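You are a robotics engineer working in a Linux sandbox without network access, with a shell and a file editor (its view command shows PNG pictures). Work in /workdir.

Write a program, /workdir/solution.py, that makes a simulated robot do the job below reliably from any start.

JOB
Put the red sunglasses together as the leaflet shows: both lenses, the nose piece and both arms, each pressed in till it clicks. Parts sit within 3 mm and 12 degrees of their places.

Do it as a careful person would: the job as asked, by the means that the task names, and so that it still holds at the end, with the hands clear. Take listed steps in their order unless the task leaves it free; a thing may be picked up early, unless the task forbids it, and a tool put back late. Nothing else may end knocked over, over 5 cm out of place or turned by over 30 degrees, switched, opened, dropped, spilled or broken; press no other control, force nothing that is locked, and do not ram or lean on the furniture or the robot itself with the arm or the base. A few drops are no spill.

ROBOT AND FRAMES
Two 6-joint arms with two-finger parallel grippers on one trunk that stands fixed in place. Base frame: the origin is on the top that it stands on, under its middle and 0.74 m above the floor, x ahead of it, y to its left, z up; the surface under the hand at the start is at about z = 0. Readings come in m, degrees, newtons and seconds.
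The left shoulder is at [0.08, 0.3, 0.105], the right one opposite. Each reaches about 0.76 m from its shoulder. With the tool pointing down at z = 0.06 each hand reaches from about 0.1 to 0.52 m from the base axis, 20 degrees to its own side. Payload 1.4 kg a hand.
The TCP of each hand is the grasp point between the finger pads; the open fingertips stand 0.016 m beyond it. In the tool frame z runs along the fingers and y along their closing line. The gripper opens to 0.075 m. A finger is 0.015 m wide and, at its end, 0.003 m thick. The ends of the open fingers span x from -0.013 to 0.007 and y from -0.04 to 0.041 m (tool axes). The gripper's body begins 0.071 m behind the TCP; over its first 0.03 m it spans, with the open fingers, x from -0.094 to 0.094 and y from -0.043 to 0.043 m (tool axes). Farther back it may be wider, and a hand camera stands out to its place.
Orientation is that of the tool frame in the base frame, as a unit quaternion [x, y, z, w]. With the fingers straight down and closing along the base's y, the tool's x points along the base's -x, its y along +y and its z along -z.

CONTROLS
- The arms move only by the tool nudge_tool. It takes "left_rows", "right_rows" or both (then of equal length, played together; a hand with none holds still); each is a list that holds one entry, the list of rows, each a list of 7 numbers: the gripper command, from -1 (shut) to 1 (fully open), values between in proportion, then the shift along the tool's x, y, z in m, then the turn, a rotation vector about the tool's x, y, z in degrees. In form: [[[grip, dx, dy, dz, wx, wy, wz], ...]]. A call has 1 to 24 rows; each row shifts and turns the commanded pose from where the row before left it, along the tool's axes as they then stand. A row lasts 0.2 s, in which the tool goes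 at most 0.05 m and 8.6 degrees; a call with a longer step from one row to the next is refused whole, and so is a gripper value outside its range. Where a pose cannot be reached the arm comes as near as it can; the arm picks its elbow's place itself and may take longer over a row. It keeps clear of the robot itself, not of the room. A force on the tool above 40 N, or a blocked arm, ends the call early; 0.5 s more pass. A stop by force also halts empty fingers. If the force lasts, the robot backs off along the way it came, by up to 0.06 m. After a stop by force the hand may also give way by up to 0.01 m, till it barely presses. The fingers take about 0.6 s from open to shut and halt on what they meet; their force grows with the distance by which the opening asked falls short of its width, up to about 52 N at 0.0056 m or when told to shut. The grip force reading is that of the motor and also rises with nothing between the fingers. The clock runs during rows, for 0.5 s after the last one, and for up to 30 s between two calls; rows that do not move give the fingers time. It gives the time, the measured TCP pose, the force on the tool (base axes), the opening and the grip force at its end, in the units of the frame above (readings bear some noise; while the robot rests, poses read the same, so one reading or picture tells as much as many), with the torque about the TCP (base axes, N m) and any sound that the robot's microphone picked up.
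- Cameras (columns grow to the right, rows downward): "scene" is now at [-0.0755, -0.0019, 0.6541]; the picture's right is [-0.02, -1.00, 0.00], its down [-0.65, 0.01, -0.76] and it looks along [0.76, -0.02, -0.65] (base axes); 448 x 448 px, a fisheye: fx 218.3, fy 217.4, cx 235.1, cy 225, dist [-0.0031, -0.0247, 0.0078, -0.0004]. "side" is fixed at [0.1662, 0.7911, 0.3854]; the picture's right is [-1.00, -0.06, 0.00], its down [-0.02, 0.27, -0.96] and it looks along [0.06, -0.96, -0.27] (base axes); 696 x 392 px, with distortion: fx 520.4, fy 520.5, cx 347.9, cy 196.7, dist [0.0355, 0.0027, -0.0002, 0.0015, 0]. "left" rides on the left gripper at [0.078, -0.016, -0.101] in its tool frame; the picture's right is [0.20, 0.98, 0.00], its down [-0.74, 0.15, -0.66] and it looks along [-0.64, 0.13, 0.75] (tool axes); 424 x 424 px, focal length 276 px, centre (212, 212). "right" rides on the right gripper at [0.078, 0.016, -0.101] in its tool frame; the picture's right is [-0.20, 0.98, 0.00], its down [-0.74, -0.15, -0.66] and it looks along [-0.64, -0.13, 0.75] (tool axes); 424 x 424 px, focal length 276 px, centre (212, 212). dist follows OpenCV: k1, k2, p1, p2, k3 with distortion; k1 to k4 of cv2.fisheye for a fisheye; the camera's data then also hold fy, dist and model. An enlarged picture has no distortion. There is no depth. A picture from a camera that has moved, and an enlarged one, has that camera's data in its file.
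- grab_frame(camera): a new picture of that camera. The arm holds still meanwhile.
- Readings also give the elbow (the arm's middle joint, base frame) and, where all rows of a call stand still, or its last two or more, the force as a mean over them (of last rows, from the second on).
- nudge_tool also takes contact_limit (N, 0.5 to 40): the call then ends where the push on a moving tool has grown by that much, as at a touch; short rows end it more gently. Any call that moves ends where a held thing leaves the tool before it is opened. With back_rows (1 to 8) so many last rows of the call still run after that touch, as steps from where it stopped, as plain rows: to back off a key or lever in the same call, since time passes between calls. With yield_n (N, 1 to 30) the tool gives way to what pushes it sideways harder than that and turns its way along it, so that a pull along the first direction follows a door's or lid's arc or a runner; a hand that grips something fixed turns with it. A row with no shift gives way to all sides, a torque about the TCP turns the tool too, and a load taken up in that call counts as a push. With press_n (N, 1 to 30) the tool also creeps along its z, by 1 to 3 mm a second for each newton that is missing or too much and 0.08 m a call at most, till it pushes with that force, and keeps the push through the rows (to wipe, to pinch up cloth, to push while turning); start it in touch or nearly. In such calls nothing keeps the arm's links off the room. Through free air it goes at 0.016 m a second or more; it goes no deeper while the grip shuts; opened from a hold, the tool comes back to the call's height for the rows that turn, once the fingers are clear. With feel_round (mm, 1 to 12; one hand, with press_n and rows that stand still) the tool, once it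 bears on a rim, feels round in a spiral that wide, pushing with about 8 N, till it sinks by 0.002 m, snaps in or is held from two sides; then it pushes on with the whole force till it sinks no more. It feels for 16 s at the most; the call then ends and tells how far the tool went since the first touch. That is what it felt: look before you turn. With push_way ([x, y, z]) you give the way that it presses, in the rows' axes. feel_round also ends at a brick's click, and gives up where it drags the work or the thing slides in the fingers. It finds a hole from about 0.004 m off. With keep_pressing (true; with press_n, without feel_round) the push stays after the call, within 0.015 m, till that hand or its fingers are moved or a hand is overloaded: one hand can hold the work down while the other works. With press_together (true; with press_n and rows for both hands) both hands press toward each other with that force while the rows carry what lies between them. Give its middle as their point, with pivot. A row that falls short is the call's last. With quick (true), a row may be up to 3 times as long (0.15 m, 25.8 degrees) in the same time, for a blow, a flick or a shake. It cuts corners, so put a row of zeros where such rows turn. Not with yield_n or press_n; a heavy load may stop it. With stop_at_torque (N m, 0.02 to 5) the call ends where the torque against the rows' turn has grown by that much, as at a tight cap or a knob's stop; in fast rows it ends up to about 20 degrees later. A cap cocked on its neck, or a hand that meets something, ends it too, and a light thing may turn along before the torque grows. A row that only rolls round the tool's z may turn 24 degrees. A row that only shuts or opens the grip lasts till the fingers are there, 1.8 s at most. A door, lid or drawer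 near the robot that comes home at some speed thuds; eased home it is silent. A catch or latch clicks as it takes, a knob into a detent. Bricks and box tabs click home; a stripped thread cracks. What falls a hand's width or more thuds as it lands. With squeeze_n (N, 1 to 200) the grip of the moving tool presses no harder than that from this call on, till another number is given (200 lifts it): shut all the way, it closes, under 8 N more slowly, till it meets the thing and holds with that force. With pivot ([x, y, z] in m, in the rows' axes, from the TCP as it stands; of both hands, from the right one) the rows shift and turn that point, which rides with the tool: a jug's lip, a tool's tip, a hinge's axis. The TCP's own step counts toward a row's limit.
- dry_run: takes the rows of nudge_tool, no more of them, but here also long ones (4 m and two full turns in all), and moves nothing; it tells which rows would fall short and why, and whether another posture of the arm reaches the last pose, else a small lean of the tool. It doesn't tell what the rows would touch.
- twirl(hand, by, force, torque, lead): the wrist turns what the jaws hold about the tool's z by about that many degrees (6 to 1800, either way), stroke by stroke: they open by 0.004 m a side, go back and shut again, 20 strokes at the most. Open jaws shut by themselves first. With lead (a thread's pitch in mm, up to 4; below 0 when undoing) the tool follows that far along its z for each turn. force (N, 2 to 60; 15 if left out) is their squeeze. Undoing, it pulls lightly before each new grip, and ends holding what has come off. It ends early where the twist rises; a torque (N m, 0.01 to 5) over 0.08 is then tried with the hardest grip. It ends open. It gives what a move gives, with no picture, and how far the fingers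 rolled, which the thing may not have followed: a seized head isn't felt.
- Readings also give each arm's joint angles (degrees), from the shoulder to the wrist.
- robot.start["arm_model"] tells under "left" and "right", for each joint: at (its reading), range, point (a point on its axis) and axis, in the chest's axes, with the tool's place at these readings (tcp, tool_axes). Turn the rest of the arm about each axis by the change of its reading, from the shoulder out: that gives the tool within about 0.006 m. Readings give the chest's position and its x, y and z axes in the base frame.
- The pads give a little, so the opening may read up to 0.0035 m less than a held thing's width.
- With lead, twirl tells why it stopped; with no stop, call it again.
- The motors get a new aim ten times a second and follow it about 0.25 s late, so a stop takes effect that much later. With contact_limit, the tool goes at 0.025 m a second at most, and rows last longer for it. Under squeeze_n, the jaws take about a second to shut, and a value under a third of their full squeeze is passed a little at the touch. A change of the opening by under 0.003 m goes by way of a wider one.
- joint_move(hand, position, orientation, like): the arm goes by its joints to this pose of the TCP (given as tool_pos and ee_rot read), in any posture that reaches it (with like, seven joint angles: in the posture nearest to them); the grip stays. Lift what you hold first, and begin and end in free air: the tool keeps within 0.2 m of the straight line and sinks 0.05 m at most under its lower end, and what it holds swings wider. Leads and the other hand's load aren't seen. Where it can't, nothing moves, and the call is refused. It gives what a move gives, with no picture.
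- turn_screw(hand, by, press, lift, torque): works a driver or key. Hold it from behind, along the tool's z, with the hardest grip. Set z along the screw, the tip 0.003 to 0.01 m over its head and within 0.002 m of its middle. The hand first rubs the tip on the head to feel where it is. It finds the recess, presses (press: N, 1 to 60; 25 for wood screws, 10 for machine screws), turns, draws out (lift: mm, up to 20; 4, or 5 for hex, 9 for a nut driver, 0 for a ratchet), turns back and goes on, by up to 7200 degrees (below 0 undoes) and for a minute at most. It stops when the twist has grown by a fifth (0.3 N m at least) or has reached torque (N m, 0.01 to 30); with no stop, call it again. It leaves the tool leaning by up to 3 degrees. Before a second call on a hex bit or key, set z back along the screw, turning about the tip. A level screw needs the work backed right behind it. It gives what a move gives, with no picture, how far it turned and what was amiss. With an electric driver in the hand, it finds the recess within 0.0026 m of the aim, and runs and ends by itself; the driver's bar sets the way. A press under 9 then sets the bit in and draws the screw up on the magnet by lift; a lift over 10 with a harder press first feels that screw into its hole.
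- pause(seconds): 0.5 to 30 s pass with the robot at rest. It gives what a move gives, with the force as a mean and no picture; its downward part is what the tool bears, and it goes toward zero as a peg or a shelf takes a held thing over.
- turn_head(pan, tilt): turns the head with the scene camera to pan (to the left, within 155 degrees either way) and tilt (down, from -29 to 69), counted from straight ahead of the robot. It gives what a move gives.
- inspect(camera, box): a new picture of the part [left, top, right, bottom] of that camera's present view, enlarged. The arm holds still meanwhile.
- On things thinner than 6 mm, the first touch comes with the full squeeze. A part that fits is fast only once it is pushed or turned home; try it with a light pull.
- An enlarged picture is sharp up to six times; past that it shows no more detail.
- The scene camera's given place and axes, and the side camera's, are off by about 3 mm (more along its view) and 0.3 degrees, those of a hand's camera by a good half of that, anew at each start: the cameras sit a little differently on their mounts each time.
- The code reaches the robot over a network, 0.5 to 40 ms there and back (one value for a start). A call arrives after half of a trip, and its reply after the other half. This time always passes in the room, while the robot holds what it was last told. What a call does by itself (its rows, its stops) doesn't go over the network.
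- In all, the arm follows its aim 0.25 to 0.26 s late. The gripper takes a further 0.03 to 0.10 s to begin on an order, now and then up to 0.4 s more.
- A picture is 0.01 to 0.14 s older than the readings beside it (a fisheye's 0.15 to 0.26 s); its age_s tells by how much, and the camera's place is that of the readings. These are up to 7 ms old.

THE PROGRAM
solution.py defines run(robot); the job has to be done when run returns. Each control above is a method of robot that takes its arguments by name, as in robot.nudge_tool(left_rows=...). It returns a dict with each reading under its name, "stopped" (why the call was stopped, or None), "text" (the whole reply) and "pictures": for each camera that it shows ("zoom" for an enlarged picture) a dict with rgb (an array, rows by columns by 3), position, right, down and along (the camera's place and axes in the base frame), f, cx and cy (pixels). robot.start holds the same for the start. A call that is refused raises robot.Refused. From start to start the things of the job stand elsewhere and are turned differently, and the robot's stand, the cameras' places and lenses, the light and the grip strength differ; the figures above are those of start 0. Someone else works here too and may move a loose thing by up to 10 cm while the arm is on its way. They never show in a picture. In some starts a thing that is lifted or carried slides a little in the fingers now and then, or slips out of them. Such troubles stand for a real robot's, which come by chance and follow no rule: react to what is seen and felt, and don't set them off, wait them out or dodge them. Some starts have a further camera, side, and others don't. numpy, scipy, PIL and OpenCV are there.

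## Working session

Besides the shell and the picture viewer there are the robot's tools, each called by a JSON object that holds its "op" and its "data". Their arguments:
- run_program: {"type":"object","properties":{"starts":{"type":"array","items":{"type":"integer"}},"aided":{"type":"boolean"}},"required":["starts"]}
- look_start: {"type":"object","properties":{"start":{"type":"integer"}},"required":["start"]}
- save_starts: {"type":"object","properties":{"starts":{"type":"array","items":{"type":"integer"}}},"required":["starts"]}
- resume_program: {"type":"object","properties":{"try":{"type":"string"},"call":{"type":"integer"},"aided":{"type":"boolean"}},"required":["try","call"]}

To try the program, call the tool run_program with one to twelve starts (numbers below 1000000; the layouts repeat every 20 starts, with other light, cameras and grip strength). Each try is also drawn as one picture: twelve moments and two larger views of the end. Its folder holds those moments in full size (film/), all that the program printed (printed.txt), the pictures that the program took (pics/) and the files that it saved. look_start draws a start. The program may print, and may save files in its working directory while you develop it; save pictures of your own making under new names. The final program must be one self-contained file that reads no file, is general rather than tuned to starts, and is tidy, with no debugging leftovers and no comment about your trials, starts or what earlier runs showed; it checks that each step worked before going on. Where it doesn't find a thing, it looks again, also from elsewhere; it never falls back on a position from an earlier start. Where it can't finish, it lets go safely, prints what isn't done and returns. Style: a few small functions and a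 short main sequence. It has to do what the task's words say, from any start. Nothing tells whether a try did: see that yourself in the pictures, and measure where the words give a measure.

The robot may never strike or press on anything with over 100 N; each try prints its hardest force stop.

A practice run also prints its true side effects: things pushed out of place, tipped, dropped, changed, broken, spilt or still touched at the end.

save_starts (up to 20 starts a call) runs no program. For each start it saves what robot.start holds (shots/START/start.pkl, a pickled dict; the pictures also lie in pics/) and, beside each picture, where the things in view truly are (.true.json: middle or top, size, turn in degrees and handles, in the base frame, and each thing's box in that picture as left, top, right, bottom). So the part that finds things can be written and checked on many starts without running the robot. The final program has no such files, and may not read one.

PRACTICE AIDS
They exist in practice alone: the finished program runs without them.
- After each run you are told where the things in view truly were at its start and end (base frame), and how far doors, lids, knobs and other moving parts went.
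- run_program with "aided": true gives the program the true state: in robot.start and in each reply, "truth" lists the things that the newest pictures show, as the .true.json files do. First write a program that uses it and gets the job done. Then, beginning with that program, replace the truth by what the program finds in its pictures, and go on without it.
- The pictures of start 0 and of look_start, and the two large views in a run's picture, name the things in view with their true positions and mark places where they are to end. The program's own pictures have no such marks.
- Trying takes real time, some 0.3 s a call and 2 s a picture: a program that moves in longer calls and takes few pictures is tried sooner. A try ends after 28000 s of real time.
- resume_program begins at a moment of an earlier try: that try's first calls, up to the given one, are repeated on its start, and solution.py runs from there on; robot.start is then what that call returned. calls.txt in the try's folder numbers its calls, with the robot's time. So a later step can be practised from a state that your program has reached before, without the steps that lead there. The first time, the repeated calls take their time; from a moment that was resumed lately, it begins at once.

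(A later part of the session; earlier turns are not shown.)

```bash
cd /workdir && cp core.py solution.py && cat src/d_kin.py src/e_hand.py src/f_route.py src/g_things.py
```

```text
# ---------------------------------------------------------------- the robot's build

WRIST = shift(43.3, 0, 166.7)
UPPER_ARM, FOREARM, ELBOW_BEND, WRIST_LINK = 264.0, 252.2, 13.76, 73.8
LOWEST, HIGHEST = np.array([-140, -80, 8, -85, -80, -115]), np.array([140, 112, 165, 86, 80, 115])


def links(side, q):
    """Poses of the shoulder, the elbow, the wrist and the tool at these joint angles."""
    shoulder = shift(60, 300 * side, 105) @ turn('z', q[0]) @ shift(20)
    elbow = shoulder @ turn('y', q[1]) @ shift(z=UPPER_ARM)
    wrist = elbow @ turn('y', q[2] - ELBOW_BEND) @ shift(z=FOREARM) @ turn('y', q[3] + ELBOW_BEND) @ shift(z=WRIST_LINK)
    return shoulder, elbow, wrist, wrist @ turn('XZ', -q[4], -q[5]) @ WRIST


def joints(side, tool):
    """The joint angles that put the tool at this pose."""
    x, y, z = (tool @ inv(WRIST))[:3, 3] / MM - [60, 300 * side, 105]
    swing = np.degrees(np.arctan2(y, x))
    pitch, lean, roll = Rotation.from_matrix((turn('z', -swing) @ tool @ DOWN)[:3, :3]).as_euler('YXZ', degrees=True)
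    out = np.hypot(x, y) - 20 + WRIST_LINK * np.sin(np.radians(pitch))
    up = z + WRIST_LINK * np.cos(np.radians(pitch))
    bend = np.arccos(np.clip((out ** 2 + up ** 2 - UPPER_ARM ** 2 - FOREARM ** 2) / (2 * UPPER_ARM * FOREARM), -1, 1))
    lift = np.degrees(np.arctan2(out, up) - np.arctan2(FOREARM * np.sin(bend), UPPER_ARM + FOREARM * np.cos(bend)))
    bend = np.degrees(bend) + ELBOW_BEND * (bend > 0)
    return np.array([swing, lift, bend, 180 + pitch - lift - bend, lean, roll])


def hull(points):
    """A convex body: its corner points and its bounding planes."""
    body, axes = ConvexHull(points), np.r_[np.eye(3), -np.eye(3)]
    box = np.c_[axes, -(points @ axes.T).max(0)]
    return points[body.vertices], np.unique(np.round(np.r_[body.equations, box], 4), axis=0)


def brick(x0, x1, y0, y1, z0, z1):
    return np.array(list(itertools.product((x0, x1), (y0, y1), (z0, z1)))) * MM


def hand_bodies(side, width):
    """Convex bodies round the fingers, the rail, the motor and the camera, in the tool frame."""
    bodies, half = [], width / 2
    for s in (-1, 1):
        levels = [brick(x0, 8, s * half, s * (half + thick), z, z)
                  for x0, thick, z in ((-8, 3, 16), (-33, 9, -14), (-66, 23, -45), (-92, 25, -52), (-92, 25, -75))]
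        bodies += [np.concatenate(levels[i:i + 2]) for i in range(4)]
    motor = corners([solid([(oval(31, 31, count=12), z) for z in (-190, -80)], shift(-43))])
    camera = brick(68, 102, -17 * side - 17, -17 * side + 17, -126, -88)
    stalk = brick(-20, 80, -17 * side - 7, 7 * side, -125, -106)
    return bodies + [brick(-94, 10, -44, 44, -105, -58), motor, camera, stalk]


def covered(points, spacing=10):
    """Points all over the convex body round these, about so many millimetres apart."""
    weights = np.array([(a, b, 16 - a - b) for a in range(17) for b in range(17 - a)]) / 16
    return thinned((weights @ points[ConvexHull(points).simplices]).reshape(-1, 3), spacing)


def thinned(points, spacing):
    return points[np.unique(np.round(points / MM / spacing), axis=0, return_index=True)[1]]


def rod(a, b, radius, step=8):
    """Balls (x, y, z, radius) along a line; radius and step in millimetres."""
    count = int(norm(np.subtract(b, a)) / MM / step) + 2
    return np.c_[np.linspace(a, b, count), np.full(count, radius * MM)]


def balls_on(points, m, radius=1.0):
    return np.c_[place(m, points), np.full(len(points), radius * MM)]


class Room:
    """What a hand must keep clear of: balls round the things, and the surface underneath."""

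    def __init__(self, side, width, balls, floor, load=None):
        self.side, self.balls, self.floor = side, balls, floor
        bodies = [hull(points) for points in hand_bodies(side, width) + ([] if load is None else [load])]
        self.points = np.concatenate([points for points, _ in bodies])
        self.planes = np.concatenate([planes for _, planes in bodies])
        self.firsts = np.cumsum([0] + [len(planes) for _, planes in bodies[:-1]])
        self.low, self.high = self.points.min(0), self.points.max(0)

    def gap(self, tool):
        """The distance from the hand to the nearest thing, in millimetres, up to 35."""
        centres, radii = place(inv(tool), self.balls[:, :3]), self.balls[:, 3:]
        near = (np.maximum(self.low - centres, centres - self.high) < radii + 35 * MM).all(1)
        depths = self.planes[:, :3] @ centres[near].T + self.planes[:, 3:]
        return (np.maximum.reduceat(depths, self.firsts) - radii[near].T).min(initial=35 * MM) / MM

    def height(self, tool):
        points = place(tool, self.points)
        return (points[:, 2] - self.floor(points)).min() / MM

    def free(self, tool):
        return min(self.gap(tool), self.height(tool))


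class Hand:
    """One arm. Its true pose is the reading, amended by what its camera has shown of the joints' and the survey's errors."""

    def __init__(self, robot, name):
        self.robot, self.name, self.side = robot, name, 1 if name == 'left' else -1
        self.reply, self.grip, self.heard = robot.start, 1.0, ''
        self.picture, self.gain = robot.start['pictures'][name], 1
        self.load = self.hold = self.origin = None
        self.errors, self.certainty = np.zeros(9), np.diag(1 / np.array([1.4, 0.7, 0.7, 2.2, 1.4, 1.8, 4, 4, 1]) ** 2)
        self.correction, self.evidence = np.eye(4), None
        self.home = joints(self.side, self.reading)
        self.mount = inv(self.reading) @ camera_pose(self.picture)

    @property
    def reading(self):
        rotation = Rotation.from_quat(self.reply[self.name + '_ee_rot']).as_matrix()
        return pose(self.reply[self.name + '_tool_pos'], rotation)

    @property
    def pose(self):
        return self.correction @ self.model(joints(self.side, self.reading), self.errors)

    @property
    def width(self):
        return self.reply[self.name + '_width'] / MM

    @property
    def camera(self):
        return self.pose @ self.mount

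    def model(self, q, errors):
        return shift(*errors[6:]) @ links(self.side, q + errors[:6])[3]

    def angles(self, tool):
        """The joint readings with which the tool truly has this pose."""
        return joints(self.side, inv(self.correction @ shift(*self.errors[6:])) @ tool) - self.errors[:6]

    def correct(self, error, point, turned=False):
        """Take it that the hand truly is where this transform would move it, as seen at a point."""
        self.correction = error @ self.correction
        weights = np.repeat([1, 1.3 * turned], 3) / max(1, norm(point - self.camera[:3, 3]) / 0.17) ** 2
        self.evidence = joints(self.side, self.reading), self.pose, point, weights

    def learn(self):
        """Before leaving a place, turn the correction made there into knowledge of the lasting errors."""
        if self.evidence:
            q, true, point, weights = self.evidence
            misfits = [offset(pose(point), self.model(q, self.errors + step) @ inv(true) @ pose(point)) for step in np.eye(10, 9, -1) / 100]
            misfits = np.array(misfits) * weights / UNITS
            slope = (misfits[1:] - misfits[0]) * 100
            self.certainty += slope @ slope.T
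            self.errors = self.errors - np.linalg.solve(self.certainty, slope @ misfits[0])
        self.correction, self.evidence = np.eye(4), None

    def reaches(self, tool, spare=0.0):
        q = self.angles(tool)
        if (q < LOWEST + spare).any() or (q > HIGHEST - spare).any():
            return False
        shoulder, elbow, _, _ = links(self.side, q)
        own_arm = np.r_[rod(shoulder[:3, 3], elbow[:3, 3], 0, 20), rod(shoulder[:3, 3] * [0.75, 1, 0], shoulder[:3, 3], 0, 20)]
        ends = place(tool, np.array([[85, -17 * self.side, -107], [0, 0, 0], [-70, 0, -70], [-10, 0, -70]]) * MM)
        return (norm(own_arm[:, None, :3] - ends, axis=2) > np.array([62, 60, 85, 85]) * MM).all()

    def play(self, rows, **options):
        for i in range(0, len(rows), 24):
            self.reply = self.robot.nudge_tool(**{self.name + '_rows': [rows[i:i + 24]]}, **options)
            self.heard += ' '.join(line for line in self.reply['text'].splitlines() if line.startswith('heard'))
            if self.load and (self.width < self.hold.width - 4 or 'left the tool' in str(self.reply['stopped'])):
                lost, self.load = self.load, None
                raise Trouble(f'the {lost.kind.name} slipped out')
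            if self.reply['stopped'] or 'out of reach' in self.reply['text']:
                raise Trouble(f'the {self.name} hand was stopped')

    def trace(self, path):
        """Go through these true poses, one a row."""
        aims = [self.reading] + [links(self.side, self.angles(tool))[3] for tool in path]
        steps = [offset(a, b) for a, b in zip(aims, aims[1:])]
        self.play([[self.grip, *step[:3].tolist(), *np.degrees(step[3:]).tolist()] for step in steps])

    def move(self, goal, mm):
        """Go straight to a pose, by this many millimetres a row."""
        self.trace(between(self.pose, goal, mm, 7))

    def settle(self, goal, mm, within=0.6):
        for _ in range(4):
            self.move(goal, mm)
            distance, angle = apart(self.pose, goal)
            if distance < within and angle < 1:
                return
        if distance > 5:
            raise Trouble(f'the {self.name} hand fell short')

    def rise(self, mm):
        self.settle(shift(z=mm) @ self.pose, 4, within=3)

    def jaws(self, width, **options):
        """Open or shut to a width in millimetres."""
        self.grip = float(np.clip(width / 37.5 - 1, -1, 1))
        self.play([[self.grip, 0, 0, 0, 0, 0, 0]] * 3, **options)

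    def press(self, force):
        """Creep straight down till the push reaches this force."""
        self.play([[self.grip, 0, 0, 0, 0, 0, 0]] * 8, press_n=force, push_way=(-self.pose[2, :3]).tolist())

    def look(self, points, margin=5):
        """A picture from this hand's camera, enlarged round the points."""
        picture = enlarge(self.robot, self.name, View(self.picture, self.camera), points, margin)
        self.gain = colour_gain(picture, self.gain)
        return picture

    def limbs(self):
        """Rows of balls along the upper arm, the forearm and the wrist."""
        shoulder, elbow, wrist, _ = (m[:3, 3] for m in links(self.side, joints(self.side, self.pose)))
        bend = wrist - WRIST_LINK * MM * self.pose[:3, 2]
        return [rod(shoulder * [0.75, 1, 0], shoulder, 55, 20), rod(shoulder, elbow, 45, 20), rod(elbow, bend, 45, 20), rod(bend, wrist, 60, 20)]

    def balls(self):
        """Balls round the arm, with the berth that the robot keeps between its arms."""
        skin = np.concatenate([covered(points, 16) for points in hand_bodies(self.side, self.width)])
        return np.concatenate([balls_on(skin, self.pose, 26), *self.limbs()])

    def mask_in(self, view, own=False, arm=False):
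        view.hide(finger_shape(self.width, whole=True), self.pose)
        bodies = hand_bodies(self.side, self.width)
        for points in [bodies[3], *bodies[7:9 if own else None]]:
            view.hide_hull(place(self.pose, points))
        for balls in self.limbs() if arm else []:
            view.hide_hull(np.concatenate([ball[:3] + np.r_[np.eye(3), -np.eye(3)] * ball[3] for ball in balls]))

    def find_mount(self):
        """The camera sits a little off its nominal place: measure that by the open fingertips."""
        fingers = finger_shape(self.width)
        view = View(self.look(place(self.pose, corners(fingers))), self.camera)
        seen, _ = fit(fingers, darkness, self.pose, [view], (5, 5, 5, 0.01, 0.01, 0.01), (4, 3, 2, 1, 0.7, 0.7))
        self.mount = inv(seen) @ view.camera


def enlarge(robot, name, view, points, margin):
    """An enlarged picture of what lies round the points in a camera's whole view; margin in millimetres."""
    at = view.pixels(points)
    low, high = np.clip([at.min(0), at.max(0)], 0, view.size)
    distance = norm(points.mean(0) - view.camera[:3, 3])
    half = np.clip((high - low).max() / 2 + margin * MM / distance * view.f, view.size.max() / 12, view.size.min() / 2)
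    middle = np.clip((low + high) / 2, half, view.size - half)
    box = [int(round(value)) for value in (*(middle - half), *(middle + half))]
    return robot.inspect(camera=name, box=box)['pictures']['zoom']


def plan_route(hand, goal, room, margin):
    """Poses to pass through on straight lines that stay in reach and clear of everything."""
    start = hand.pose
    ends = [(end, room.gap(end), room.height(end)) for end in (start, goal)]

    def allowed(tool):
        away = [0.3 * apart(end, tool)[0] - 1.5 for end, _, _ in ends]
        gap = min(margin, *(end[1] + more for end, more in zip(ends, away)))
        height = min(margin, *(end[2] + more for end, more in zip(ends, away)))
        return room.gap(tool) > gap and room.height(tool) > height and (hand.reaches(tool) or away[0] < 3)

    def is_open(a, b):
        return all(allowed(tool) for tool in between(a, b, 9, 4)[::-1])

    if is_open(start, goal):
        return [goal]
    nodes, known, chance = [start, goal], {}, np.random.default_rng(0)
    first, last = joints(hand.side, start), joints(hand.side, goal)
    nodes += [tool for tool in (shift(z=up) @ end for end in (start, goal) for up in (30, 60)) if allowed(tool)]
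    for spread in (0.7, 1.0, 1.5, 2.0):
        for _ in range(120):
            q = first + (last - first) * chance.uniform(-0.1, 1.1) + spread * chance.normal(0, [12, 14, 14, 16, 4, 25])
            tool = links(hand.side, q)[3]
            if tool[2, 3] < 0.28 and tool[0, 3] < 0.47 and hand.reaches(tool, 2) and allowed(tool):
                nodes.append(tool)
        marks = np.array([place(tool, np.eye(4, 3) * 0.1).ravel() for tool in nodes])
        cost = norm(marks[:, None] - marks, axis=2) + 0.05
        for _ in range(150):
            for edge in (edge for edge, fine in known.items() if not fine):
                cost[edge] = 0
            before = dijkstra(cost, indices=0, return_predecessors=True)[1]
            path = [1]
            while before[path[0]] >= 0:
                path.insert(0, before[path[0]])
            if path[0] != 0:
                break
            for edge in zip(path, path[1:]):
                if edge not in known:
                    known[edge] = is_open(nodes[edge[0]], nodes[edge[1]])
                if not known[edge]:
                    break
            else:
                return [nodes[i] for i in path[1:]]
    raise Trouble(f'no clear way for the {hand.name} hand')


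def follow(hand, route):
    hand.learn()
    for tool in route:
        hand.settle(tool, 25, within=4)


def travel(hand, goal, room):
    if max(apart(hand.pose, goal)) > 4:
        follow(hand, plan_route(hand, goal, room, 14))


# ---------------------------------------------------------------- the things of the job

def filled(shape, spacing=4):
    """Points all over a shape's surface, about so many millimetres apart."""
    points = []
    for grid in shape:
        count = int(norm(np.diff(grid, axis=0), axis=2).max() / MM / spacing * 2) + 2
        rings = np.linspace(grid[:-1], grid[1:], count).reshape(-1, *grid.shape[1:])
        count = int(norm(grid - np.roll(grid, 1, 1), axis=2).max() / MM / spacing * 2) + 2
        points.append(np.linspace(rings, np.roll(rings, 1, 1), count).reshape(-1, 3))
    return thinned(np.concatenate(points), spacing)


class Kind:
    """How a sort of thing looks, and in which attitudes it can lie on a level surface."""

    def __init__(self, name, shape, tint, attitudes=(np.eye(4),), yaws=range(0, 360, 15)):
        self.name, self.shape, self.tint, self.yaws = name, shape, tint, yaws
        self.points = filled(shape)
        self.middle = (self.points.min(0) + self.points.max(0)) / 2
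        self.radius = norm(self.points - self.middle, axis=1).max() / MM
        self.rests = [pose(-place(m, self.middle) * [1, 1, 0] - place(m, self.points).min(0) * [0, 0, 1]) @ m for m in attitudes]


class Thing:
    """A thing at a pose. lean: by how many degrees its tilt is in doubt; block: what it stands in."""

    def __init__(self, kind, at, lean=1.0, block=None):
        self.kind, self.pose, self.lean, self.block = kind, at, lean, block
        self.shape = temple_shape(BLOCK_DEPTH) if block else kind.shape

    @property
    def middle(self):
        return place(self.pose, self.kind.middle)

    @property
    def points(self):
        return place(self.pose, self.kind.points)

    @property
    def balls(self):
        return balls_on(self.kind.points, self.pose)

    def lies_on(self, other):
        return KDTree(other.points[:, :2]).query(self.points[:, :2])[0].min() < 2 * MM


FRAME = Kind('frame', frame_shape(), redness)
BLOCK = Kind('block', block_shape(), woodiness, yaws=range(0, 180, 15))
STAND = Kind('stand', [solid([(oval(15, 15), z) for z in (-14, -1)])], darkness)
LENS = Kind('lens', lens_shape(), brownness, yaws=range(0, 180, 15))
NOSE = Kind('nose piece', nose_shape(), greyness, [np.eye(4), turn('x', 180), turn('y', -90)] + [turn('zx', a * 6.7, a * 90) for a in (1, -1)])
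TEMPLE = Kind('arm', temple_shape(), red_or_black, [turn('x', 90), turn('x', -90)], range(0, 360, 6))
STAND_HEIGHT, BLOCK_FLOOR, BLOCK_DEPTH = 14, 4, 26

# In millimetres. entry: the height over the seat at which a part meets the frame; clear: the height at which it shows
# against the board; play: how far off it may be and still find its way in.
Seat = namedtuple('Seat', 'name kind pose entry clear play')
SEATS = [Seat('left lens', LENS, shift(0, 34.4, 1.5), 4.4, 30, 1.7),
         Seat('right lens', LENS, shift(0, -34.4, 1.5), 4.4, 30, 1.7),
         Seat('nose piece', NOSE, shift(8, 0, 5.85), 6.65, 42, 1.3),
         Seat('left arm', TEMPLE, shift(7.9, 68.3, 4.9), 10.1, 26, 1.0),
         Seat('right arm', TEMPLE, shift(7.9, -68.3, 4.9), 10.1, 26, 1.0)]


class Grip:
    """A way to hold a part: the tool's pose in the part's frame, the widths held and opened to, the squeeze and a price.

    final: whether the part can be fitted in it; skews: turns from which shutting the jaws brings the part into it."""

    def __init__(self, tips, tilt, width, opening, squeeze, price=0.0, final=True, skews=(0,)):
        raised = shift(z=-7.5 * abs(np.sin(np.radians(tilt))))
        self.pose = tips @ DOWN @ raised @ turn('y', tilt) @ shift(z=-16)
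        self.width, self.opening, self.squeeze = width, opening, squeeze
        self.price, self.final, self.skews = price + abs(tilt) / 3, final, skews


def nose_grips():
    """Across the head: upright or tilted, with the jaws wide or narrow. Only one way round can the camera see the wings."""
    return [Grip(shift(z=4 - abs(tilt) / 20) @ turn('z', yaw), tilt, 13.2, opening, 30, (34 - opening) / 3, yaw == 0, skews)
            for yaw, tilt in itertools.product((0, 180), (0, 15, -15, 28, -28))
            for opening, skews in ((34, (0, 15, -15, 30, -30)), (24, (0,)))]


GRIPS = {LENS: [Grip(shift(z=0.3) @ turn('z', yaw), 0, 38.2, 54, 20, skews=(0, 180)) for yaw in (90, -90)],
         NOSE: nose_grips(),
         TEMPLE: [Grip(shift(-3, 0, 69) @ turn('z', yaw), tilt, 4.6, 60, 40, yaw / 20) for yaw in (0, 180) for tilt in (0, -10, -20)]}
```

```bash
cd /workdir && cat src/h_survey.py src/i_bench.py src/j_plan.py
```

```text
# ---------------------------------------------------------------- finding things

def overview(robot):
    """The work area as one large view from the head, pieced together from enlarged pictures."""
    whole = View(robot.grab_frame(camera='scene')['pictures']['scene'])
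    camera = pose(whole.camera[:3, 3]) @ turn('xzy', 180, -90, -30)
    picture = dict(rgb=np.zeros((720, 1300, 3), np.uint8), f=1000, cx=650, cy=360)
    ground = View(picture, camera).on_level(np.moveaxis(np.mgrid[:720, :1300][::-1], 0, -1), 0)
    best = np.zeros((720, 1300))
    for x, y in itertools.product((140, 370), (260, 0, -260)):
        tile = View(enlarge(robot, 'scene', whole, place(shift(x, y), brick(-130, 130, -145, 145, 0, 0)), 0))
        at = tile.pixels(ground).astype(np.float32)
        inside = np.minimum(at, tile.size - 1 - at).min(2)
        picture['rgb'][inside > best] = cv2.remap(tile.picture['rgb'], at, None, cv2.INTER_LINEAR)[inside > best]
        best = np.maximum(best, inside)
    view = View(picture, camera, colour_gain(picture, 1))
    view.hidden = best < 2
    return view


def find_board(view):
    """The board's pose, with x away from the robot, and half its length and width."""
    outlines, _ = cv2.findContours((is_green(view.rgb, 1.2) & ~view.hidden).astype(np.uint8), cv2.RETR_EXTERNAL, cv2.CHAIN_APPROX_NONE)
    if not outlines:
        raise Trouble('the board is not to be seen')
    edge = view.on_level(max(outlines, key=cv2.contourArea)[:, 0], BOARD_TOP)
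    middle, _, angle = cv2.minAreaRect((edge[:, :2] / MM).astype(np.float32))
    board = shift(*middle, BOARD_TOP / MM) @ turn('z', (angle + 45) % 90 - 45)
    return board, abs(place(inv(board), edge)[:, :2]).max(0)


def blobs(view, kind, level):
    """The middles of the patches of about this kind's size that stand out by its colour."""
    size = int(2.4 * min(kind.radius, 35) * view.scale(pose(view.on_level(view.size / 2, level))))
    colour = (blueness if kind is NOSE else kind.tint)(view.rgb).astype(np.float32)
    patches = (cv2.morphologyEx(colour, cv2.MORPH_TOPHAT, np.ones((size, size))) > 0.6) & ~view.hidden
    _, _, sizes, middles = cv2.connectedComponentsWithStats(cv2.morphologyEx(patches.astype(np.uint8), cv2.MORPH_OPEN, np.ones((3, 3))))
    spots = view.on_level(middles[1:], level)
    return [spot for spot, area in zip(spots, sizes[1:, cv2.CC_STAT_AREA])
            if view.depth(spot) > 0 and 0.06 < area / (kind.radius * view.scale(pose(spot))) ** 2 < 4]


def recognise(view, kind, spot, level, close):
    """The pose in which a thing of this kind, lying on this level near the spot, best explains the view, and how well.

    In a close view it may also lean or lie higher."""
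    view, results = view.crop(spot, 2 * kind.radius + 10), []
    tilts = [np.eye(4)] + [turn('zxz', -bearing, 24 * 16 / kind.radius, bearing) for bearing in range(0, 360, 45) if close]
    doubt, reaches = ((8, 8, 6, 8, 8, 10), (3, 2, 1.5, 1, 0.7, 0.7)) if close else ((5, 5, 0.2, 0.5, 0.5, 10), (3, 2, 1.5, 1.5))

    def grounded(m, middle):
        height = (place(m, kind.middle) - place(m, kind.points).min(0))[2]
        return pose(view.on_level(view.pixels(middle), level + height) - place(m, kind.middle)) @ m

    for rest in kind.rests:
        guesses = [grounded(tilt @ turn('z', yaw) @ rest, spot) for tilt in tilts for yaw in kind.yaws]
        for guess in slide(kind.shape, kind.tint, guesses, view, 0.6 * kind.radius)[:6 if close else 3]:
            m, quality = fit(kind.shape, kind.tint, grounded(guess, place(guess, kind.middle)), [view], doubt, reaches)
            results.append((m, quality - 0.08 * (rest is not kind.rests[0])))
    m, quality = max(results, key=lambda result: result[1])
    return grounded(m, place(m, kind.middle)) if place(m, kind.points)[:, 2].min() < level + 2.5 * MM else m, quality


def standing_arm(view, block):
    """The arm that stands in this block, if there is one."""
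    shape, foot = temple_shape(BLOCK_DEPTH), block.pose @ shift(z=BLOCK_FLOOR)
    view = view.crop(place(foot, TEMPLE.middle), 90)
    fits = [fit(shape, TEMPLE.tint, foot @ turn('z', yaw), [view], (1, 1, 0.2, 2, 2, 1), (6, 4, 2.5, 2.5), axes=foot) for yaw in (0, 180)]
    m, quality = max(fits, key=lambda result: result[1])
    return Thing(TEMPLE, m, block=block) if quality > 0.45 else None


class Bench:
    """What is known of the work area: the board, the frame, the loose parts and the seats that they belong in."""

    def __init__(self, robot):
        self.robot, self.hands = robot, [Hand(robot, 'left'), Hand(robot, 'right')]
        self.board = self.half = self.frame = None
        self.fixtures, self.loose, self.hints, self.seated, self.empty = [], [], [], [], list(SEATS)

    def things(self):
        """Everything that rests on the bench."""
        return [self.frame] * (self.frame is not None) + self.seated + self.fixtures + self.loose

    def other(self, hand):
        return self.hands[hand is self.hands[0]]

    def floor(self, points, margin=4):
        """The height to stay above: the board, the bare table round it, and room for unknown things farther out."""
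        beyond = abs(place(inv(self.board), points)[..., :2]) - self.half
        outside = np.where((beyond[..., 1] > 0.07) | (points[..., 0] < -0.02), 0.06, 0)
        return np.where(beyond.max(-1) < margin * MM, BOARD_TOP, outside)

    def furniture(self):
        """Balls round the head's post and the leaflet, which leans away behind the board."""
        post = [balls_on(np.insert(oval(r, r, count=24), 2, z, 1) * MM, np.eye(4), 9)
                for r, z in ((47, 10), (47, 24), (47, 38), (43, 58), (32, 76), (28, 96))]
        leaflet = np.array([(25 + 0.6 * z, y, z) for y in range(-320, 321, 20) for z in range(0, 270, 20)]) * MM
        return [*post, rod((0, 0, 0.1), (-0.15, 0, 0.45), 24), balls_on(leaflet, self.board @ pose((self.half[0], 0, 0)), 12)]

    def room(self, hand, width=None, skip=()):
        """The room round a hand as it is now or, given a width, round the empty hand with the other one gone."""
        balls = self.furniture() + [thing.balls for thing in self.things() if thing not in skip]
        if width is not None:
            return Room(hand.side, width, np.concatenate(balls), self.floor)
        other = self.other(hand)
        balls += [other.balls()] + ([carried(other).balls] if other.load else [])
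        return Room(hand.side, hand.width, np.concatenate(balls), self.floor, hand.load and place(hand.load.pose, corners(hand.load.shape)))

    def view(self, hand, picture, target=None):
        """A hand's picture, with the hands and whatever may be confused with the target masked out."""
        view = View(picture, hand.camera, hand.gain)
        for each in self.hands:
            each.mask_in(view, own=each is hand)
        loads = [carried(each) for each in self.hands if each.load and each.load is not target]
        target = next((carried(each) for each in self.hands if target and each.load is target), target)
        for thing in self.things() + loads if target else []:
            nearer = thing.kind in (BLOCK, TEMPLE) and view.depth(thing.middle) < view.depth(target.middle)
            alike = {thing.kind, target.kind} <= {FRAME, TEMPLE}
            if thing is not target and (nearer or alike or target.kind is FRAME or thing.block is target):
                view.hide(thing.shape, thing.pose, 1.0)
        return view

    def survey(self):
        """Find everything afresh in the head's view."""
        self.robot.turn_head(pan=0, tilt=62)
        view = overview(self.robot)
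        if self.board is None:
            self.board, self.half = find_board(view)
        for hand in self.hands:
            hand.mask_in(view, arm=True)
        view.hide_hull(self.furniture()[2][:, :3] * [1.25, 1.25, 1])
        view.hide_hull(self.furniture()[0][:, :3] * [1.25, 1.25, 0])
        frames = self.find(view, FRAME, 1, enough=0.55)
        if not frames:
            raise Trouble('the frame is not to be seen')
        for thing in self.seated:
            thing.pose = frames[0].pose @ inv(self.frame.pose) @ thing.pose
        self.frame, self.loose, self.hints = frames[0], [], []
        if not self.fixtures:
            self.fixtures = self.find(view, BLOCK, 2)
            self.fixtures += [Thing(STAND, lens.pose) for lens in self.find(view, LENS, 2, raised=STAND_HEIGHT)]
        self.gather(view)
        for thing in list(self.loose):
            if not thing.block and (thing.lies_on(self.frame) or np.ptp(self.floor(thing.points, 2))):
                self.loose.remove(thing)
                self.hints.insert(0, thing)

    def gather(self, view, close=False):
        """Add the loose parts that the view shows."""
        standing = [standing_arm(view, block) for block in self.fixtures if block.kind is BLOCK]
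        self.loose += [arm for arm in standing if arm and not near(arm.middle, self.loose)][:self.missing(TEMPLE)]
        for kind in (LENS, NOSE, TEMPLE):
            for thing in self.things():
                if thing.kind is not STAND and (thing.kind is not FRAME or kind is TEMPLE):
                    view.hide(thing.shape, thing.pose, 1.5)
            self.loose += self.find(view, kind, self.missing(kind), close)

    def missing(self, kind):
        known = self.loose + [hand.load for hand in self.hands if hand.load]
        return sum(seat.kind is kind for seat in self.empty) - sum(thing.kind is kind for thing in known)

    def find(self, view, kind, count, close=False, raised=0, enough=0.75):
        """Up to so many things of this kind, the most convincing first. Doubtful places are kept as hints."""
        results, stands = [], [thing for thing in self.fixtures if thing.kind is STAND and kind is LENS]
        for spot in blobs(view, kind, BOARD_TOP + kind.rests[0][2, 3] + 8 * MM) if count > 0 else []:
            level = float(self.floor(spot, -kind.radius * close)) + (STAND_HEIGHT if near(spot, stands) else raised) * MM
            if level < 0.05 and place(inv(self.board), spot)[0] < self.half[0] + 15 * MM:
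                m, quality = recognise(view, kind, spot, level, close)
                results += [(quality, Thing(kind, m, 1 + close))] if quality > 0.4 else []
        found = []
        for quality, thing in sorted(results, key=lambda result: -result[0]):
            if len(found) < count and not near(thing.middle, found, 20):
                (found if quality > enough else self.hints).append(thing)
        return found


def near(point, things, mm=12):
    return [thing for thing in things if norm((thing.middle - point)[:2]) < mm * MM]


def carried(hand):
    """The hand's load, at its pose in the base frame."""
    return Thing(hand.load.kind, hand.pose @ hand.load.pose)


# ---------------------------------------------------------------- planning

LIFT = {LENS: 25, NOSE: 25, TEMPLE: 37}
Plan = namedtuple('Plan', 'hand grip skew stop')


def ways(bench, kind, at, grips, skip, lift=0):
    """The hands and grips that can take or leave a part at this pose, each with a mark for its clearance."""
    marks = {}
    for hand, opening in itertools.product(bench.hands, {grip.opening for grip in grips}):
        room = bench.room(hand, opening, skip)
        for grip in (grip for grip in grips if grip.opening == opening):
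            tools = [shift(z=(lift or LIFT[kind]) * share) @ at @ grip.pose for share in (0, 0.5, 1)]
            if room.height(tools[0]) > -1 and all(hand.reaches(tool, 3) for tool in tools):
                gap = min(map(room.gap, tools))
                if gap > 2:
                    marks[hand, grip] = -60 / min(gap, 20) - 30 * norm(at[:2, 3] - [0.06, 0.3 * hand.side])
    return marks


def free_spots(bench, thing):
    """Poses in which to set a part down, on a clear patch of the board to either side of the frame."""
    others = np.concatenate([other.points for other in bench.things() if other is not thing])[::5, :2]

    def appeal(spot):
        return min(norm(others - spot[:2, 3], axis=1).min() / MM, thing.kind.radius + 50) - 0.15 * apart(spot, bench.frame.pose)[0]

    patches = [max((bench.board @ shift(x, y * side) for x in range(-120, 121, 20) for y in range(20, 241, 20)), key=appeal)
               for side in (1, -1)]
    rests = thing.kind.rests[:1 if thing.pose[2, 2] > 0.8 else None]
    return [patch @ turn('z', yaw) @ rest for rest in rests for patch in patches for yaw in range(0, 360, 30)]


def plan(bench, thing, seat):
    """How to take a part for its seat; stop is where to set it down first, if no one grip will do."""
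    kind, grips = thing.kind, GRIPS[thing.kind]
    low = [thing, bench.frame] + [other for other in bench.seated if other.kind is not TEMPLE]
    finals = ways(bench, kind, bench.frame.pose @ seat.pose, [grip for grip in grips if grip.final], low, seat.clear)
    onward, takes, stops = {way: (mark, None) for way, mark in finals.items()}, [], None
    for skew in {skew for grip in grips for skew in grip.skews}:
        marks = ways(bench, kind, thing.pose @ turn('z', skew), [grip for grip in grips if skew in grip.skews], [thing])
        takes += [(mark - way[1].price - 25 * abs(np.sin(np.radians(skew))), way, skew) for way, mark in marks.items()]
    for _ in range(4 if takes else 0):
        options = [(mark + onward[way][0], Plan(*way, skew, onward[way][1])) for mark, way, skew in takes if way in onward]
        if options:
            return max(options, key=lambda option: option[0])[1]
        stops = stops or [(spot, ways(bench, kind, spot, grips, [thing])) for spot in free_spots(bench, thing)]
        onward = farther_back(onward, stops)
    raise Trouble(f'no way to take the {seat.name}')


def farther_back(onward, stops):
    """Add the grips that lead on to the seat by one more stop on the board."""
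    more = {}
    for spot, marks in stops:
        rest = [marks[way] + onward[way][0] - way[1].price for way in marks if way in onward]
        for way, mark in marks.items() if rest else []:
            if way not in more or mark + max(rest) > more[way][0]:
                more[way] = mark + max(rest), spot
    return {**more, **onward}


def viewpoints(bench, hand, points, margin, across=None):
    """Poses that give the hand's camera the points in plain sight, the best first; across: a camera to differ from."""
    room, target, options = bench.room(hand), points.mean(0), []
    balls = room.balls[(room.balls[:, 2] > target[2] + 8 * MM) & (norm(room.balls[:, None, :3] - points, axis=2).min(1) > 6 * MM)]
    line = -hand.mount[:3, 3] / norm(hand.mount[:3, 3])
    for bearing, tilt, distance, drop in itertools.product(range(0, 360, 15), (-25, -10, 10), (80, 130, 190, 260, 320), (0, 40)):
        tool = pose(target) @ turn('yz', tilt, bearing) @ DOWN @ shift(*-distance * line) @ shift(z=drop)
        if hand.reaches(tool, 5) and room.free(tool) > margin:
            eye = (tool @ hand.mount)[:3, 3]
            mark = in_sight(eye, points, balls) - distance / 1500 - apart(hand.pose, tool)[0] / 2000
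            if across is not None:
                mark += norm(np.cross(eye - target, across - target)) / norm(eye - target) / norm(across - target)
            options.append((mark, tool))
    return [tool for _, tool in sorted(options, key=lambda option: -option[0])]


def in_sight(eye, points, balls):
    """The share of the points that no ball hides from the eye."""
    rays, towards = points - eye, balls[:, :3] - eye
    along = np.clip(towards @ rays.T / (rays ** 2).sum(1), 0, 1)
    misses = norm(towards[:, None] - along[..., None] * rays, axis=2) - balls[:, 3:]
    return np.mean(misses.min(0, initial=1) > 2 * MM)
```

```bash
cd /workdir && cat src/k_work.py
```

```text
# ---------------------------------------------------------------- looking with the hands

def go_and_watch(bench, hand, points, margin=18, across=None):
    for tool in viewpoints(bench, hand, thinned(points, 12), margin, across)[:6]:
        with suppress(Trouble):
            route = plan_route(hand, tool, bench.room(hand), margin)
            break
    else:
        raise Trouble(f'no place for the {hand.name} hand to look from')
    follow(hand, route)


def sight_frame(bench, hand, reach, also=np.empty((0, 3))):
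    """Correct a hand's pose by the frame, which may show up to reach millimetres off. Returns the picture."""
    frame = bench.frame
    picture = hand.look(np.r_[frame.points, also], reach)
    for reach in sorted({reach, 4}, reverse=True):
        view, lean = bench.view(hand, picture, frame), 0.6 + reach / 25
        start = slide(frame.shape, redness, [frame.pose], view, reach)[0]
        seen, quality = fit(frame.shape, redness, frame.pose, [view], (reach, reach, reach, lean, lean, 3), (5, 3, 2, 1.2, 0.7, 0.5), start)
        if quality < 0.55:
            raise Trouble('the frame is not where it was')
        hand.correct(frame.pose @ inv(seen), frame.middle, turned=True)
    return picture


def sight_thing(bench, hand, thing, reach):
    """Correct a hand's position by a thing that shows up to reach millimetres off, and the thing's attitude.

    Returns whether it showed."""
    thing = thing.block or thing
    view = bench.view(hand, hand.look(thing.points, reach + 3), thing)
    start = slide(thing.shape, thing.kind.tint, [thing.pose], view, reach)[0]
    seen, quality = fit(thing.shape, thing.kind.tint, thing.pose, [view], (reach, reach, reach, thing.lean, thing.lean, 8), start=start)
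    if quality > 0.6:
        error = pose(thing.middle - place(seen, thing.kind.middle))
        hand.correct(error, thing.middle)
        thing.pose = error @ seen
    return quality > 0.6


def sight_load(bench, hand, reach, enough):
    """Measure where the load is in relation to the frame. Returns whether it showed well enough.

    A lens is large enough for one camera to tell its distance; for the other parts the free hand watches from the side."""
    kind = hand.load.kind
    lookers = [hand] if kind is LENS else [hand, bench.other(hand)]
    pictures = [sight_frame(bench, each, reach, lower_part(carried(hand))) for each in lookers]
    views = [bench.view(each, picture, hand.load) for each, picture in zip(lookers, pictures)]
    pads, taken = hand.pose @ shift(z=10), hand.pose @ inv(hand.hold.pose)
    seen, quality = fit(kind.shape, kind.tint, carried(hand).pose, views, (0.7, 0.3, 0.7, 0.3, 0.7, 0.3), (2, 1.5, 1, 0.7, 0.5, 0.5), axes=pads)
    if quality < 0.9:
        swung = [pads @ turn('y', angle) @ inv(pads) @ taken for angle in range(-24, 25, 4)]
        for start in [seen] + slide(kind.shape, kind.tint, swung, views[-1], 12)[:3]:
            other = fit(kind.shape, kind.tint, taken, views, (5, 0.5, 5, 1, 8, 2), (3, 2, 1.5, 1, 0.7, 0.5, 0.5), start, pads)
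            seen, quality = other if other[1] > quality + 0.05 else (seen, quality)
    if quality > enough:
        hand.load.pose = inv(hand.pose) @ seen
    return quality > enough


def lower_part(thing):
    points = thing.points
    return points[points[:, 2] < points[:, 2].min() + 55 * MM]


def look_closely(bench, hand, points):
    """Add to the loose parts those that the hand's camera shows round the points."""
    if norm(points.mean(0) - bench.frame.middle) < 0.1:
        sight_frame(bench, hand, 15)
    bench.gather(bench.view(hand, hand.look(points, 20)), close=True)


def search(bench, kind):
    """Look with the hands for parts that the head is not sure of: at the doubtful places first, then all over the board."""
    patches = [place(bench.board @ shift(x, y), brick(-55, 55, -55, 55, 0, 0)) for y in (0, 130, -130, 260, -260) for x in (80, -60, -200)]
    while bench.missing(kind):
        hint = next((thing for thing in bench.hints if thing.kind is kind), None)
        if not (hint or patches):
            raise Trouble(f'no {kind.name} is to be seen')
        points = hint.points if hint else patches.pop(0)
        hand = bench.hands[int(points[:, 1].mean() < 0)]
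        park(bench, bench.other(hand))
        with suppress(Trouble):
            go_and_watch(bench, hand, points)
            look_closely(bench, hand, points)
        if hint:
            bench.hints = [thing for thing in bench.hints if not near(hint.middle, [thing], 25)]


# ---------------------------------------------------------------- the steps

def park(bench, hand):
    travel(hand, hand.model(hand.home, hand.errors), bench.room(hand))
    if not hand.load and hand.grip < 1:
        hand.jaws(75)


def hover(bench, thing, how):
    """Bring the hand over a part. Returns whether it lies as was thought."""
    hand, expected = how.hand, thing.pose
    above = shift(z=25) @ thing.pose @ turn('z', how.skew) @ how.grip.pose
    park(bench, bench.other(hand))
    hand.jaws(how.grip.opening)
    if bench.room(hand, skip=[thing]).gap(above) < 12:
        go_and_watch(bench, hand, thing.points)
        sight_thing(bench, hand, thing, 14)
    travel(hand, above, bench.room(hand))
    if sight_thing(bench, hand, thing, 14):
        return apart(expected, thing.pose)[1] < 6
    bench.loose.remove(thing)
    look_closely(bench, hand, thing.points)
    if bench.missing(thing.kind):
        raise Trouble(f'the {thing.kind.name} is not where it was')
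    return False


def take(bench, thing, how):
    """Pick up the part under the hand and lift it clear."""
    kind, hand, grip, skew = thing.kind, how.hand, how.grip, turn('z', how.skew)
    for height in (12, 3, 0):
        hand.settle(shift(z=height) @ thing.pose @ skew @ grip.pose, 5)
        if not sight_thing(bench, hand, thing, 4):
            raise Trouble(f'the {kind.name} is not where it was')
    hand.settle(thing.pose @ skew @ grip.pose, 5)
    hand.jaws(0, squeeze_n=grip.squeeze)
    if abs(hand.width - grip.width) > 2.5:
        raise Trouble(f'the {kind.name} was not caught')
    bench.loose.remove(thing)
    hand.load, hand.hold, hand.origin = Thing(kind, inv(hand.pose) @ thing.pose @ skew), grip, thing
    hand.rise(LIFT[kind])


def let_go(hand):
    """Open the jaws and rise from the part."""
    hand.load = None
    hand.jaws(hand.hold.width + 9)
    hand.rise(22)
    hand.jaws(hand.hold.opening)


def set_down(bench, hand, there):
    """Put the load down so that it becomes this thing."""
    tool = there.pose @ inv(hand.load.pose)
    travel(hand, shift(z=LIFT[there.kind]) @ tool, bench.room(hand))
    if there.block and not sight_thing(bench, hand, there, 12):
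        raise Trouble('the block is not to be seen')
    hand.settle(shift(z=BLOCK_DEPTH + 3 if there.block else 10) @ tool, 4)
    hand.press(3)
    bench.loose.append(there)
    let_go(hand)


def come_down(hand, tool):
    """Go to a nearby pose from above, and always from the same side, so that the joints' play is taken up alike."""
    sideways = np.cross([0, 0, 1], tool[:3, 3] - [0.06, 0.3 * hand.side, 0])
    path = [shift(*sideways / norm(sideways) * aside) @ shift(z=up) @ tool for aside, up in ((0, 5), (4, 8), (2, 6), (0, 4), (0, 2), (0, 0))]
    hand.trace(between(hand.pose, path[0], 5, 3) + path[1:])


def line_up(bench, hand, seat):
    """Measure the load well over its seat, then bring it just short of it."""
    goal = aim = bench.frame.pose @ seat.pose @ shift(z=seat.entry + 1.5)
    if not sight_load(bench, hand, 15, 0.55):
        raise Trouble(f'the {seat.name} is not to be seen in the hand')
    for attempt in range(12):
        come_down(hand, aim @ inv(hand.load.pose))
        sight_load(bench, hand, 4, 0.75)
        error = offset(goal, carried(hand).pose) / UNITS
        if norm(error[:2]) < seat.play * (0.45 + 0.05 * attempt) and abs(error[2]) < 1.4 and norm(error[3:]) < 2:
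            return
        aim = goal @ shift(*error[:3] * (0.4 if norm(error[:3]) < 2.5 else 0))
    raise Trouble(f'the {seat.name} could not be lined up')


def clicks(hand, force):
    hand.press(force)
    return 'snap' in hand.heard or 'click' in hand.heard


def plug_in(bench, hand, seat):
    """Press a nose piece or an arm home while holding it."""
    goal = bench.frame.pose @ seat.pose
    go_and_watch(bench, bench.other(hand), lower_part(Thing(seat.kind, shift(z=seat.entry) @ goal)), across=hand.camera[:3, 3])
    for _ in range(4):
        line_up(bench, hand, seat)
        hand.move(shift(z=-4) @ hand.pose, 1.01)
        for force in (5, 8, 12, 16):
            if clicks(hand, force):
                return
            sight_load(bench, hand, 4, 0.75)
            if offset(goal, carried(hand).pose)[2] / MM > seat.entry - 2:
                break
        hand.move(shift(z=seat.clear) @ goal @ inv(hand.load.pose), 4)
    raise Trouble(f'the {seat.name} does not go in')


def lay_in(bench, hand, seat):
    """Lay a lens in its rim."""
    line_up(bench, hand, seat)
    hand.move(shift(z=-1.5) @ hand.pose, 1)
    let_go(hand)


def press_lens(bench, hand, seat):
    """Press the lens that lies in a rim home with the shut fingers."""
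    above = min((bench.frame.pose @ seat.pose @ shift(z=22) @ grip.pose for grip in GRIPS[LENS]), key=lambda tool: abs(hand.angles(tool)[5]))
    hand.jaws(0)
    travel(hand, above, bench.room(hand))
    sight_frame(bench, hand, 10)
    hand.settle(shift(z=-12) @ above, 5, within=1)
    if not any(clicks(hand, force) for force in (5, 8, 12)):
        raise Trouble(f'the {seat.name} does not go in')


def fetch(bench, seat):
    """Get a part for this seat into a hand, in a grip that lets it be fitted. Returns the hand."""
    goal = bench.frame.pose @ seat.pose
    for _ in range(8):
        search(bench, seat.kind)
        thing = min((thing for thing in bench.loose if thing.kind is seat.kind), key=lambda thing: norm(thing.middle - goal[:3, 3]))
        if seat.kind is LENS and near(goal[:3, 3], [thing], 2.5):
            bench.loose.remove(thing)
            return bench.hands[int(goal[1, 3] < bench.frame.middle[1])]
        how = plan(bench, thing, seat)
        if hover(bench, thing, how):
            take(bench, thing, how)
            if how.stop is None:
                return how.hand
            set_down(bench, how.hand, Thing(seat.kind, how.stop))
    raise Trouble(f'the {seat.name} could not be turned round')


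def fit_part(bench, seat):
    hand = next((hand for hand in bench.hands if hand.load), None) or fetch(bench, seat)
    goal, hand.heard = bench.frame.pose @ seat.pose, ''
    park(bench, bench.other(hand))
    if hand.load:
        travel(hand, shift(z=seat.clear) @ goal @ inv(hand.load.pose), bench.room(hand))
        sight_frame(bench, hand, 20)
        (lay_in if seat.kind is LENS else plug_in)(bench, hand, seat)
    if seat.kind is LENS:
        press_lens(bench, hand, seat)
    bench.seated.append(Thing(seat.kind, goal))
    bench.empty.remove(seat)
    if hand.load:
        let_go(hand)
    else:
        hand.rise(25)


def back_off(bench):
    """Rise from the work and clear the head's view."""
    for hand in bench.hands:
        if not hand.load and hand.grip == -1 and hand.width > 1:
            hand.jaws(hand.width + 9)
        if bench.room(hand).free(hand.pose) < 12:
            hand.rise(22)
    for hand in sorted(bench.hands, key=lambda hand: apart(hand.pose, hand.model(hand.home, hand.errors))[0]):
        park(bench, hand)


def get_bearings(bench):
    """Find everything, and let each hand learn by the frame where it truly is."""
    if bench.frame:
        back_off(bench)
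    bench.survey()
    for hand in (hand for hand in bench.hands if not hand.errors.any()):
        park(bench, bench.other(hand))
        hand.find_mount()
        go_and_watch(bench, hand, bench.frame.points, 30)
        sight_frame(bench, hand, 40)
        hand.learn()


def finish(bench):
    """Put back what is still held, and take the hands away."""
    for hand in bench.hands:
        with suppress(Trouble):
            if hand.load:
                back_off(bench)
                set_down(bench, hand, hand.origin)
    with suppress(Trouble):
        if bench.frame:
            back_off(bench)


def run(robot):
    bench = Bench(robot)
    for _ in range(10):
        try:
            get_bearings(bench)
            while bench.empty:
                fit_part(bench, bench.empty[0])
            break
        except Trouble as trouble:
            print(f'Setback: {trouble}.')
    finish(bench)
    print('Not fitted: ' + ', '.join(seat.name for seat in bench.empty) if bench.empty else 'All five parts have clicked in.')
```

{"op": "run_program", "data": {"starts": [43,49,57,54]}}

```text
start 43: the program ran to its end; ended at 357 s after 321 calls; force stops 0; side effects: none; picture: runs/027_start43/film.png
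truly, at the start (base frame, m): dark lens middle [0.244, 0.22, 0.024], turned -90.0 degrees; sunglasses arm middle [0.347, 0.212, 0.08], turned -90.0 degrees; dark lens middle [0.244, -0.08, 0.024], turned -90.0 degrees; sunglasses arm middle [0.347, -0.068, 0.08], turned -90.0 degrees; nose piece middle [0.064, 0.056, 0.007], turned -128.0 degrees; green work board middle [0.334, 0.07, 0.019], turned -90.0 degrees; sunglasses frame middle [0.274, 0.07, 0.016], turned -90.0 degrees; leaflet middle [0.635, 0.065, 0.133], turned -89.0 degrees
truly, at the end (base frame, m): dark lens middle [0.272, 0.104, 0.012], turned -90.0 degrees; sunglasses arm middle [0.273, 0.138, 0.081], turned -90.0 degrees; dark lens middle [0.273, 0.035, 0.012], turned -90.0 degrees; sunglasses arm middle [0.274, 0.001, 0.081], turned -90.0 degrees; nose piece middle [0.274, 0.07, 0.021], turned -89.0 degrees; green work board middle [0.334, 0.07, 0.019], turned -90.0 degrees; sunglasses frame middle [0.273, 0.07, 0.016], turned -89.0 degrees; leaflet middle [0.635, 0.065, 0.133], turned -89.0 degrees
All five parts have clicked in.

start 49: the program ran to its end; ended at 335 s after 308 calls; force stops 0; side effects: none; picture: runs/027_start49/film.png
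truly, at the start (base frame, m): dark lens middle [0.194, 0.17, 0.024], turned -90.0 degrees; sunglasses arm middle [0.297, 0.162, 0.08], turned -90.0 degrees; dark lens middle [0.194, -0.13, 0.024], turned -90.0 degrees; sunglasses arm middle [0.297, -0.118, 0.08], turned -90.0 degrees; nose piece middle [0.346, 0.186, 0.015], turned -154.0 degrees; leaflet middle [0.58, -0.068, 0.133], turned -89.0 degrees; green work board middle [0.284, 0.02, 0.019], turned -90.0 degrees; sunglasses frame middle [0.224, 0.02, 0.016], turned -90.0 degrees
truly, at the end (base frame, m): dark lens middle [0.223, 0.054, 0.012], turned -90.0 degrees; sunglasses arm middle [0.224, 0.088, 0.081], turned -89.0 degrees; dark lens middle [0.224, -0.015, 0.012], turned -90.0 degrees; sunglasses arm middle [0.225, -0.049, 0.081], turned -89.0 degrees; nose piece middle [0.224, 0.02, 0.021], turned -89.0 degrees; leaflet middle [0.58, -0.068, 0.133], turned -89.0 degrees; green work board middle [0.284, 0.02, 0.019], turned -90.0 degrees; sunglasses frame middle [0.224, 0.02, 0.016], turned -90.0 degrees
All five parts have clicked in.

start 57: the program ran to its end; ended at 283 s after 247 calls; force stops 0; side effects: none; picture: runs/027_start57/film.png
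truly, at the start (base frame, m): dark lens middle [0.244, 0.07, 0.024], turned -90.0 degrees; sunglasses arm middle [0.347, 0.062, 0.08], turned -90.0 degrees; dark lens middle [0.244, -0.23, 0.024], turned -90.0 degrees; sunglasses arm middle [0.347, -0.218, 0.08], turned -90.0 degrees; nose piece middle [0.084, -0.041, 0.007], turned -3.0 degrees; green work board middle [0.334, -0.08, 0.019], turned -90.0 degrees; sunglasses frame middle [0.274, -0.08, 0.016], turned -90.0 degrees; leaflet middle [0.625, -0.084, 0.133], turned -92.0 degrees; folded grey t-shirt middle [0.15, 0.598, 0.029], turned -89.0 degrees; folded grey t-shirt middle [0.157, 0.601, 0.009], turned -91.0 degrees
truly, at the end (base frame, m): dark lens middle [0.274, -0.045, 0.012], turned -89.0 degrees; sunglasses arm middle [0.275, -0.011, 0.081], turned -90.0 degrees; dark lens middle [0.275, -0.114, 0.012], turned 90.0 degrees; sunglasses arm middle [0.275, -0.148, 0.081], turned -90.0 degrees; nose piece middle [0.275, -0.08, 0.021], turned -87.0 degrees; green work board middle [0.334, -0.08, 0.019], turned -90.0 degrees; sunglasses frame middle [0.274, -0.08, 0.016], turned -90.0 degrees; leaflet middle [0.625, -0.084, 0.133], turned -92.0 degrees; folded grey t-shirt middle [0.15, 0.598, 0.029], turned -89.0 degrees; folded grey t-shirt middle [0.157, 0.601, 0.009], turned -91.0 degrees
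All five parts have clicked in.

start 54: the program ran to its end; ended at 309 s after 279 calls; force stops 0; side effects: none; picture: runs/027_start54/film.png
truly, at the start (base frame, m): dark lens middle [0.244, 0.12, 0.024], turned -90.0 degrees; sunglasses arm middle [0.347, 0.112, 0.08], turned -90.0 degrees; dark lens middle [0.244, -0.18, 0.024], turned -90.0 degrees; sunglasses arm middle [0.347, -0.168, 0.08], turned -90.0 degrees; nose piece middle [0.188, 0.181, 0.015], turned 145.0 degrees; green work board middle [0.334, -0.03, 0.019], turned -90.0 degrees; sunglasses frame middle [0.274, -0.03, 0.016], turned -90.0 degrees; leaflet middle [0.622, -0.048, 0.133], turned -92.0 degrees; folded grey t-shirt middle [0.15, 0.648, 0.029], turned -89.0 degrees
truly, at the end (base frame, m): dark lens middle [0.274, 0.003, 0.012], turned -90.0 degrees; sunglasses arm middle [0.275, 0.037, 0.081], turned -91.0 degrees; dark lens middle [0.273, -0.066, 0.012], turned -90.0 degrees; sunglasses arm middle [0.273, -0.1, 0.081], turned -91.0 degrees; nose piece middle [0.274, -0.031, 0.021], turned -91.0 degrees; green work board middle [0.334, -0.03, 0.019], turned -90.0 degrees; sunglasses frame middle [0.273, -0.031, 0.016], turned -91.0 degrees; leaflet middle [0.622, -0.048, 0.133], turned -92.0 degrees
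All five parts have clicked in.
```

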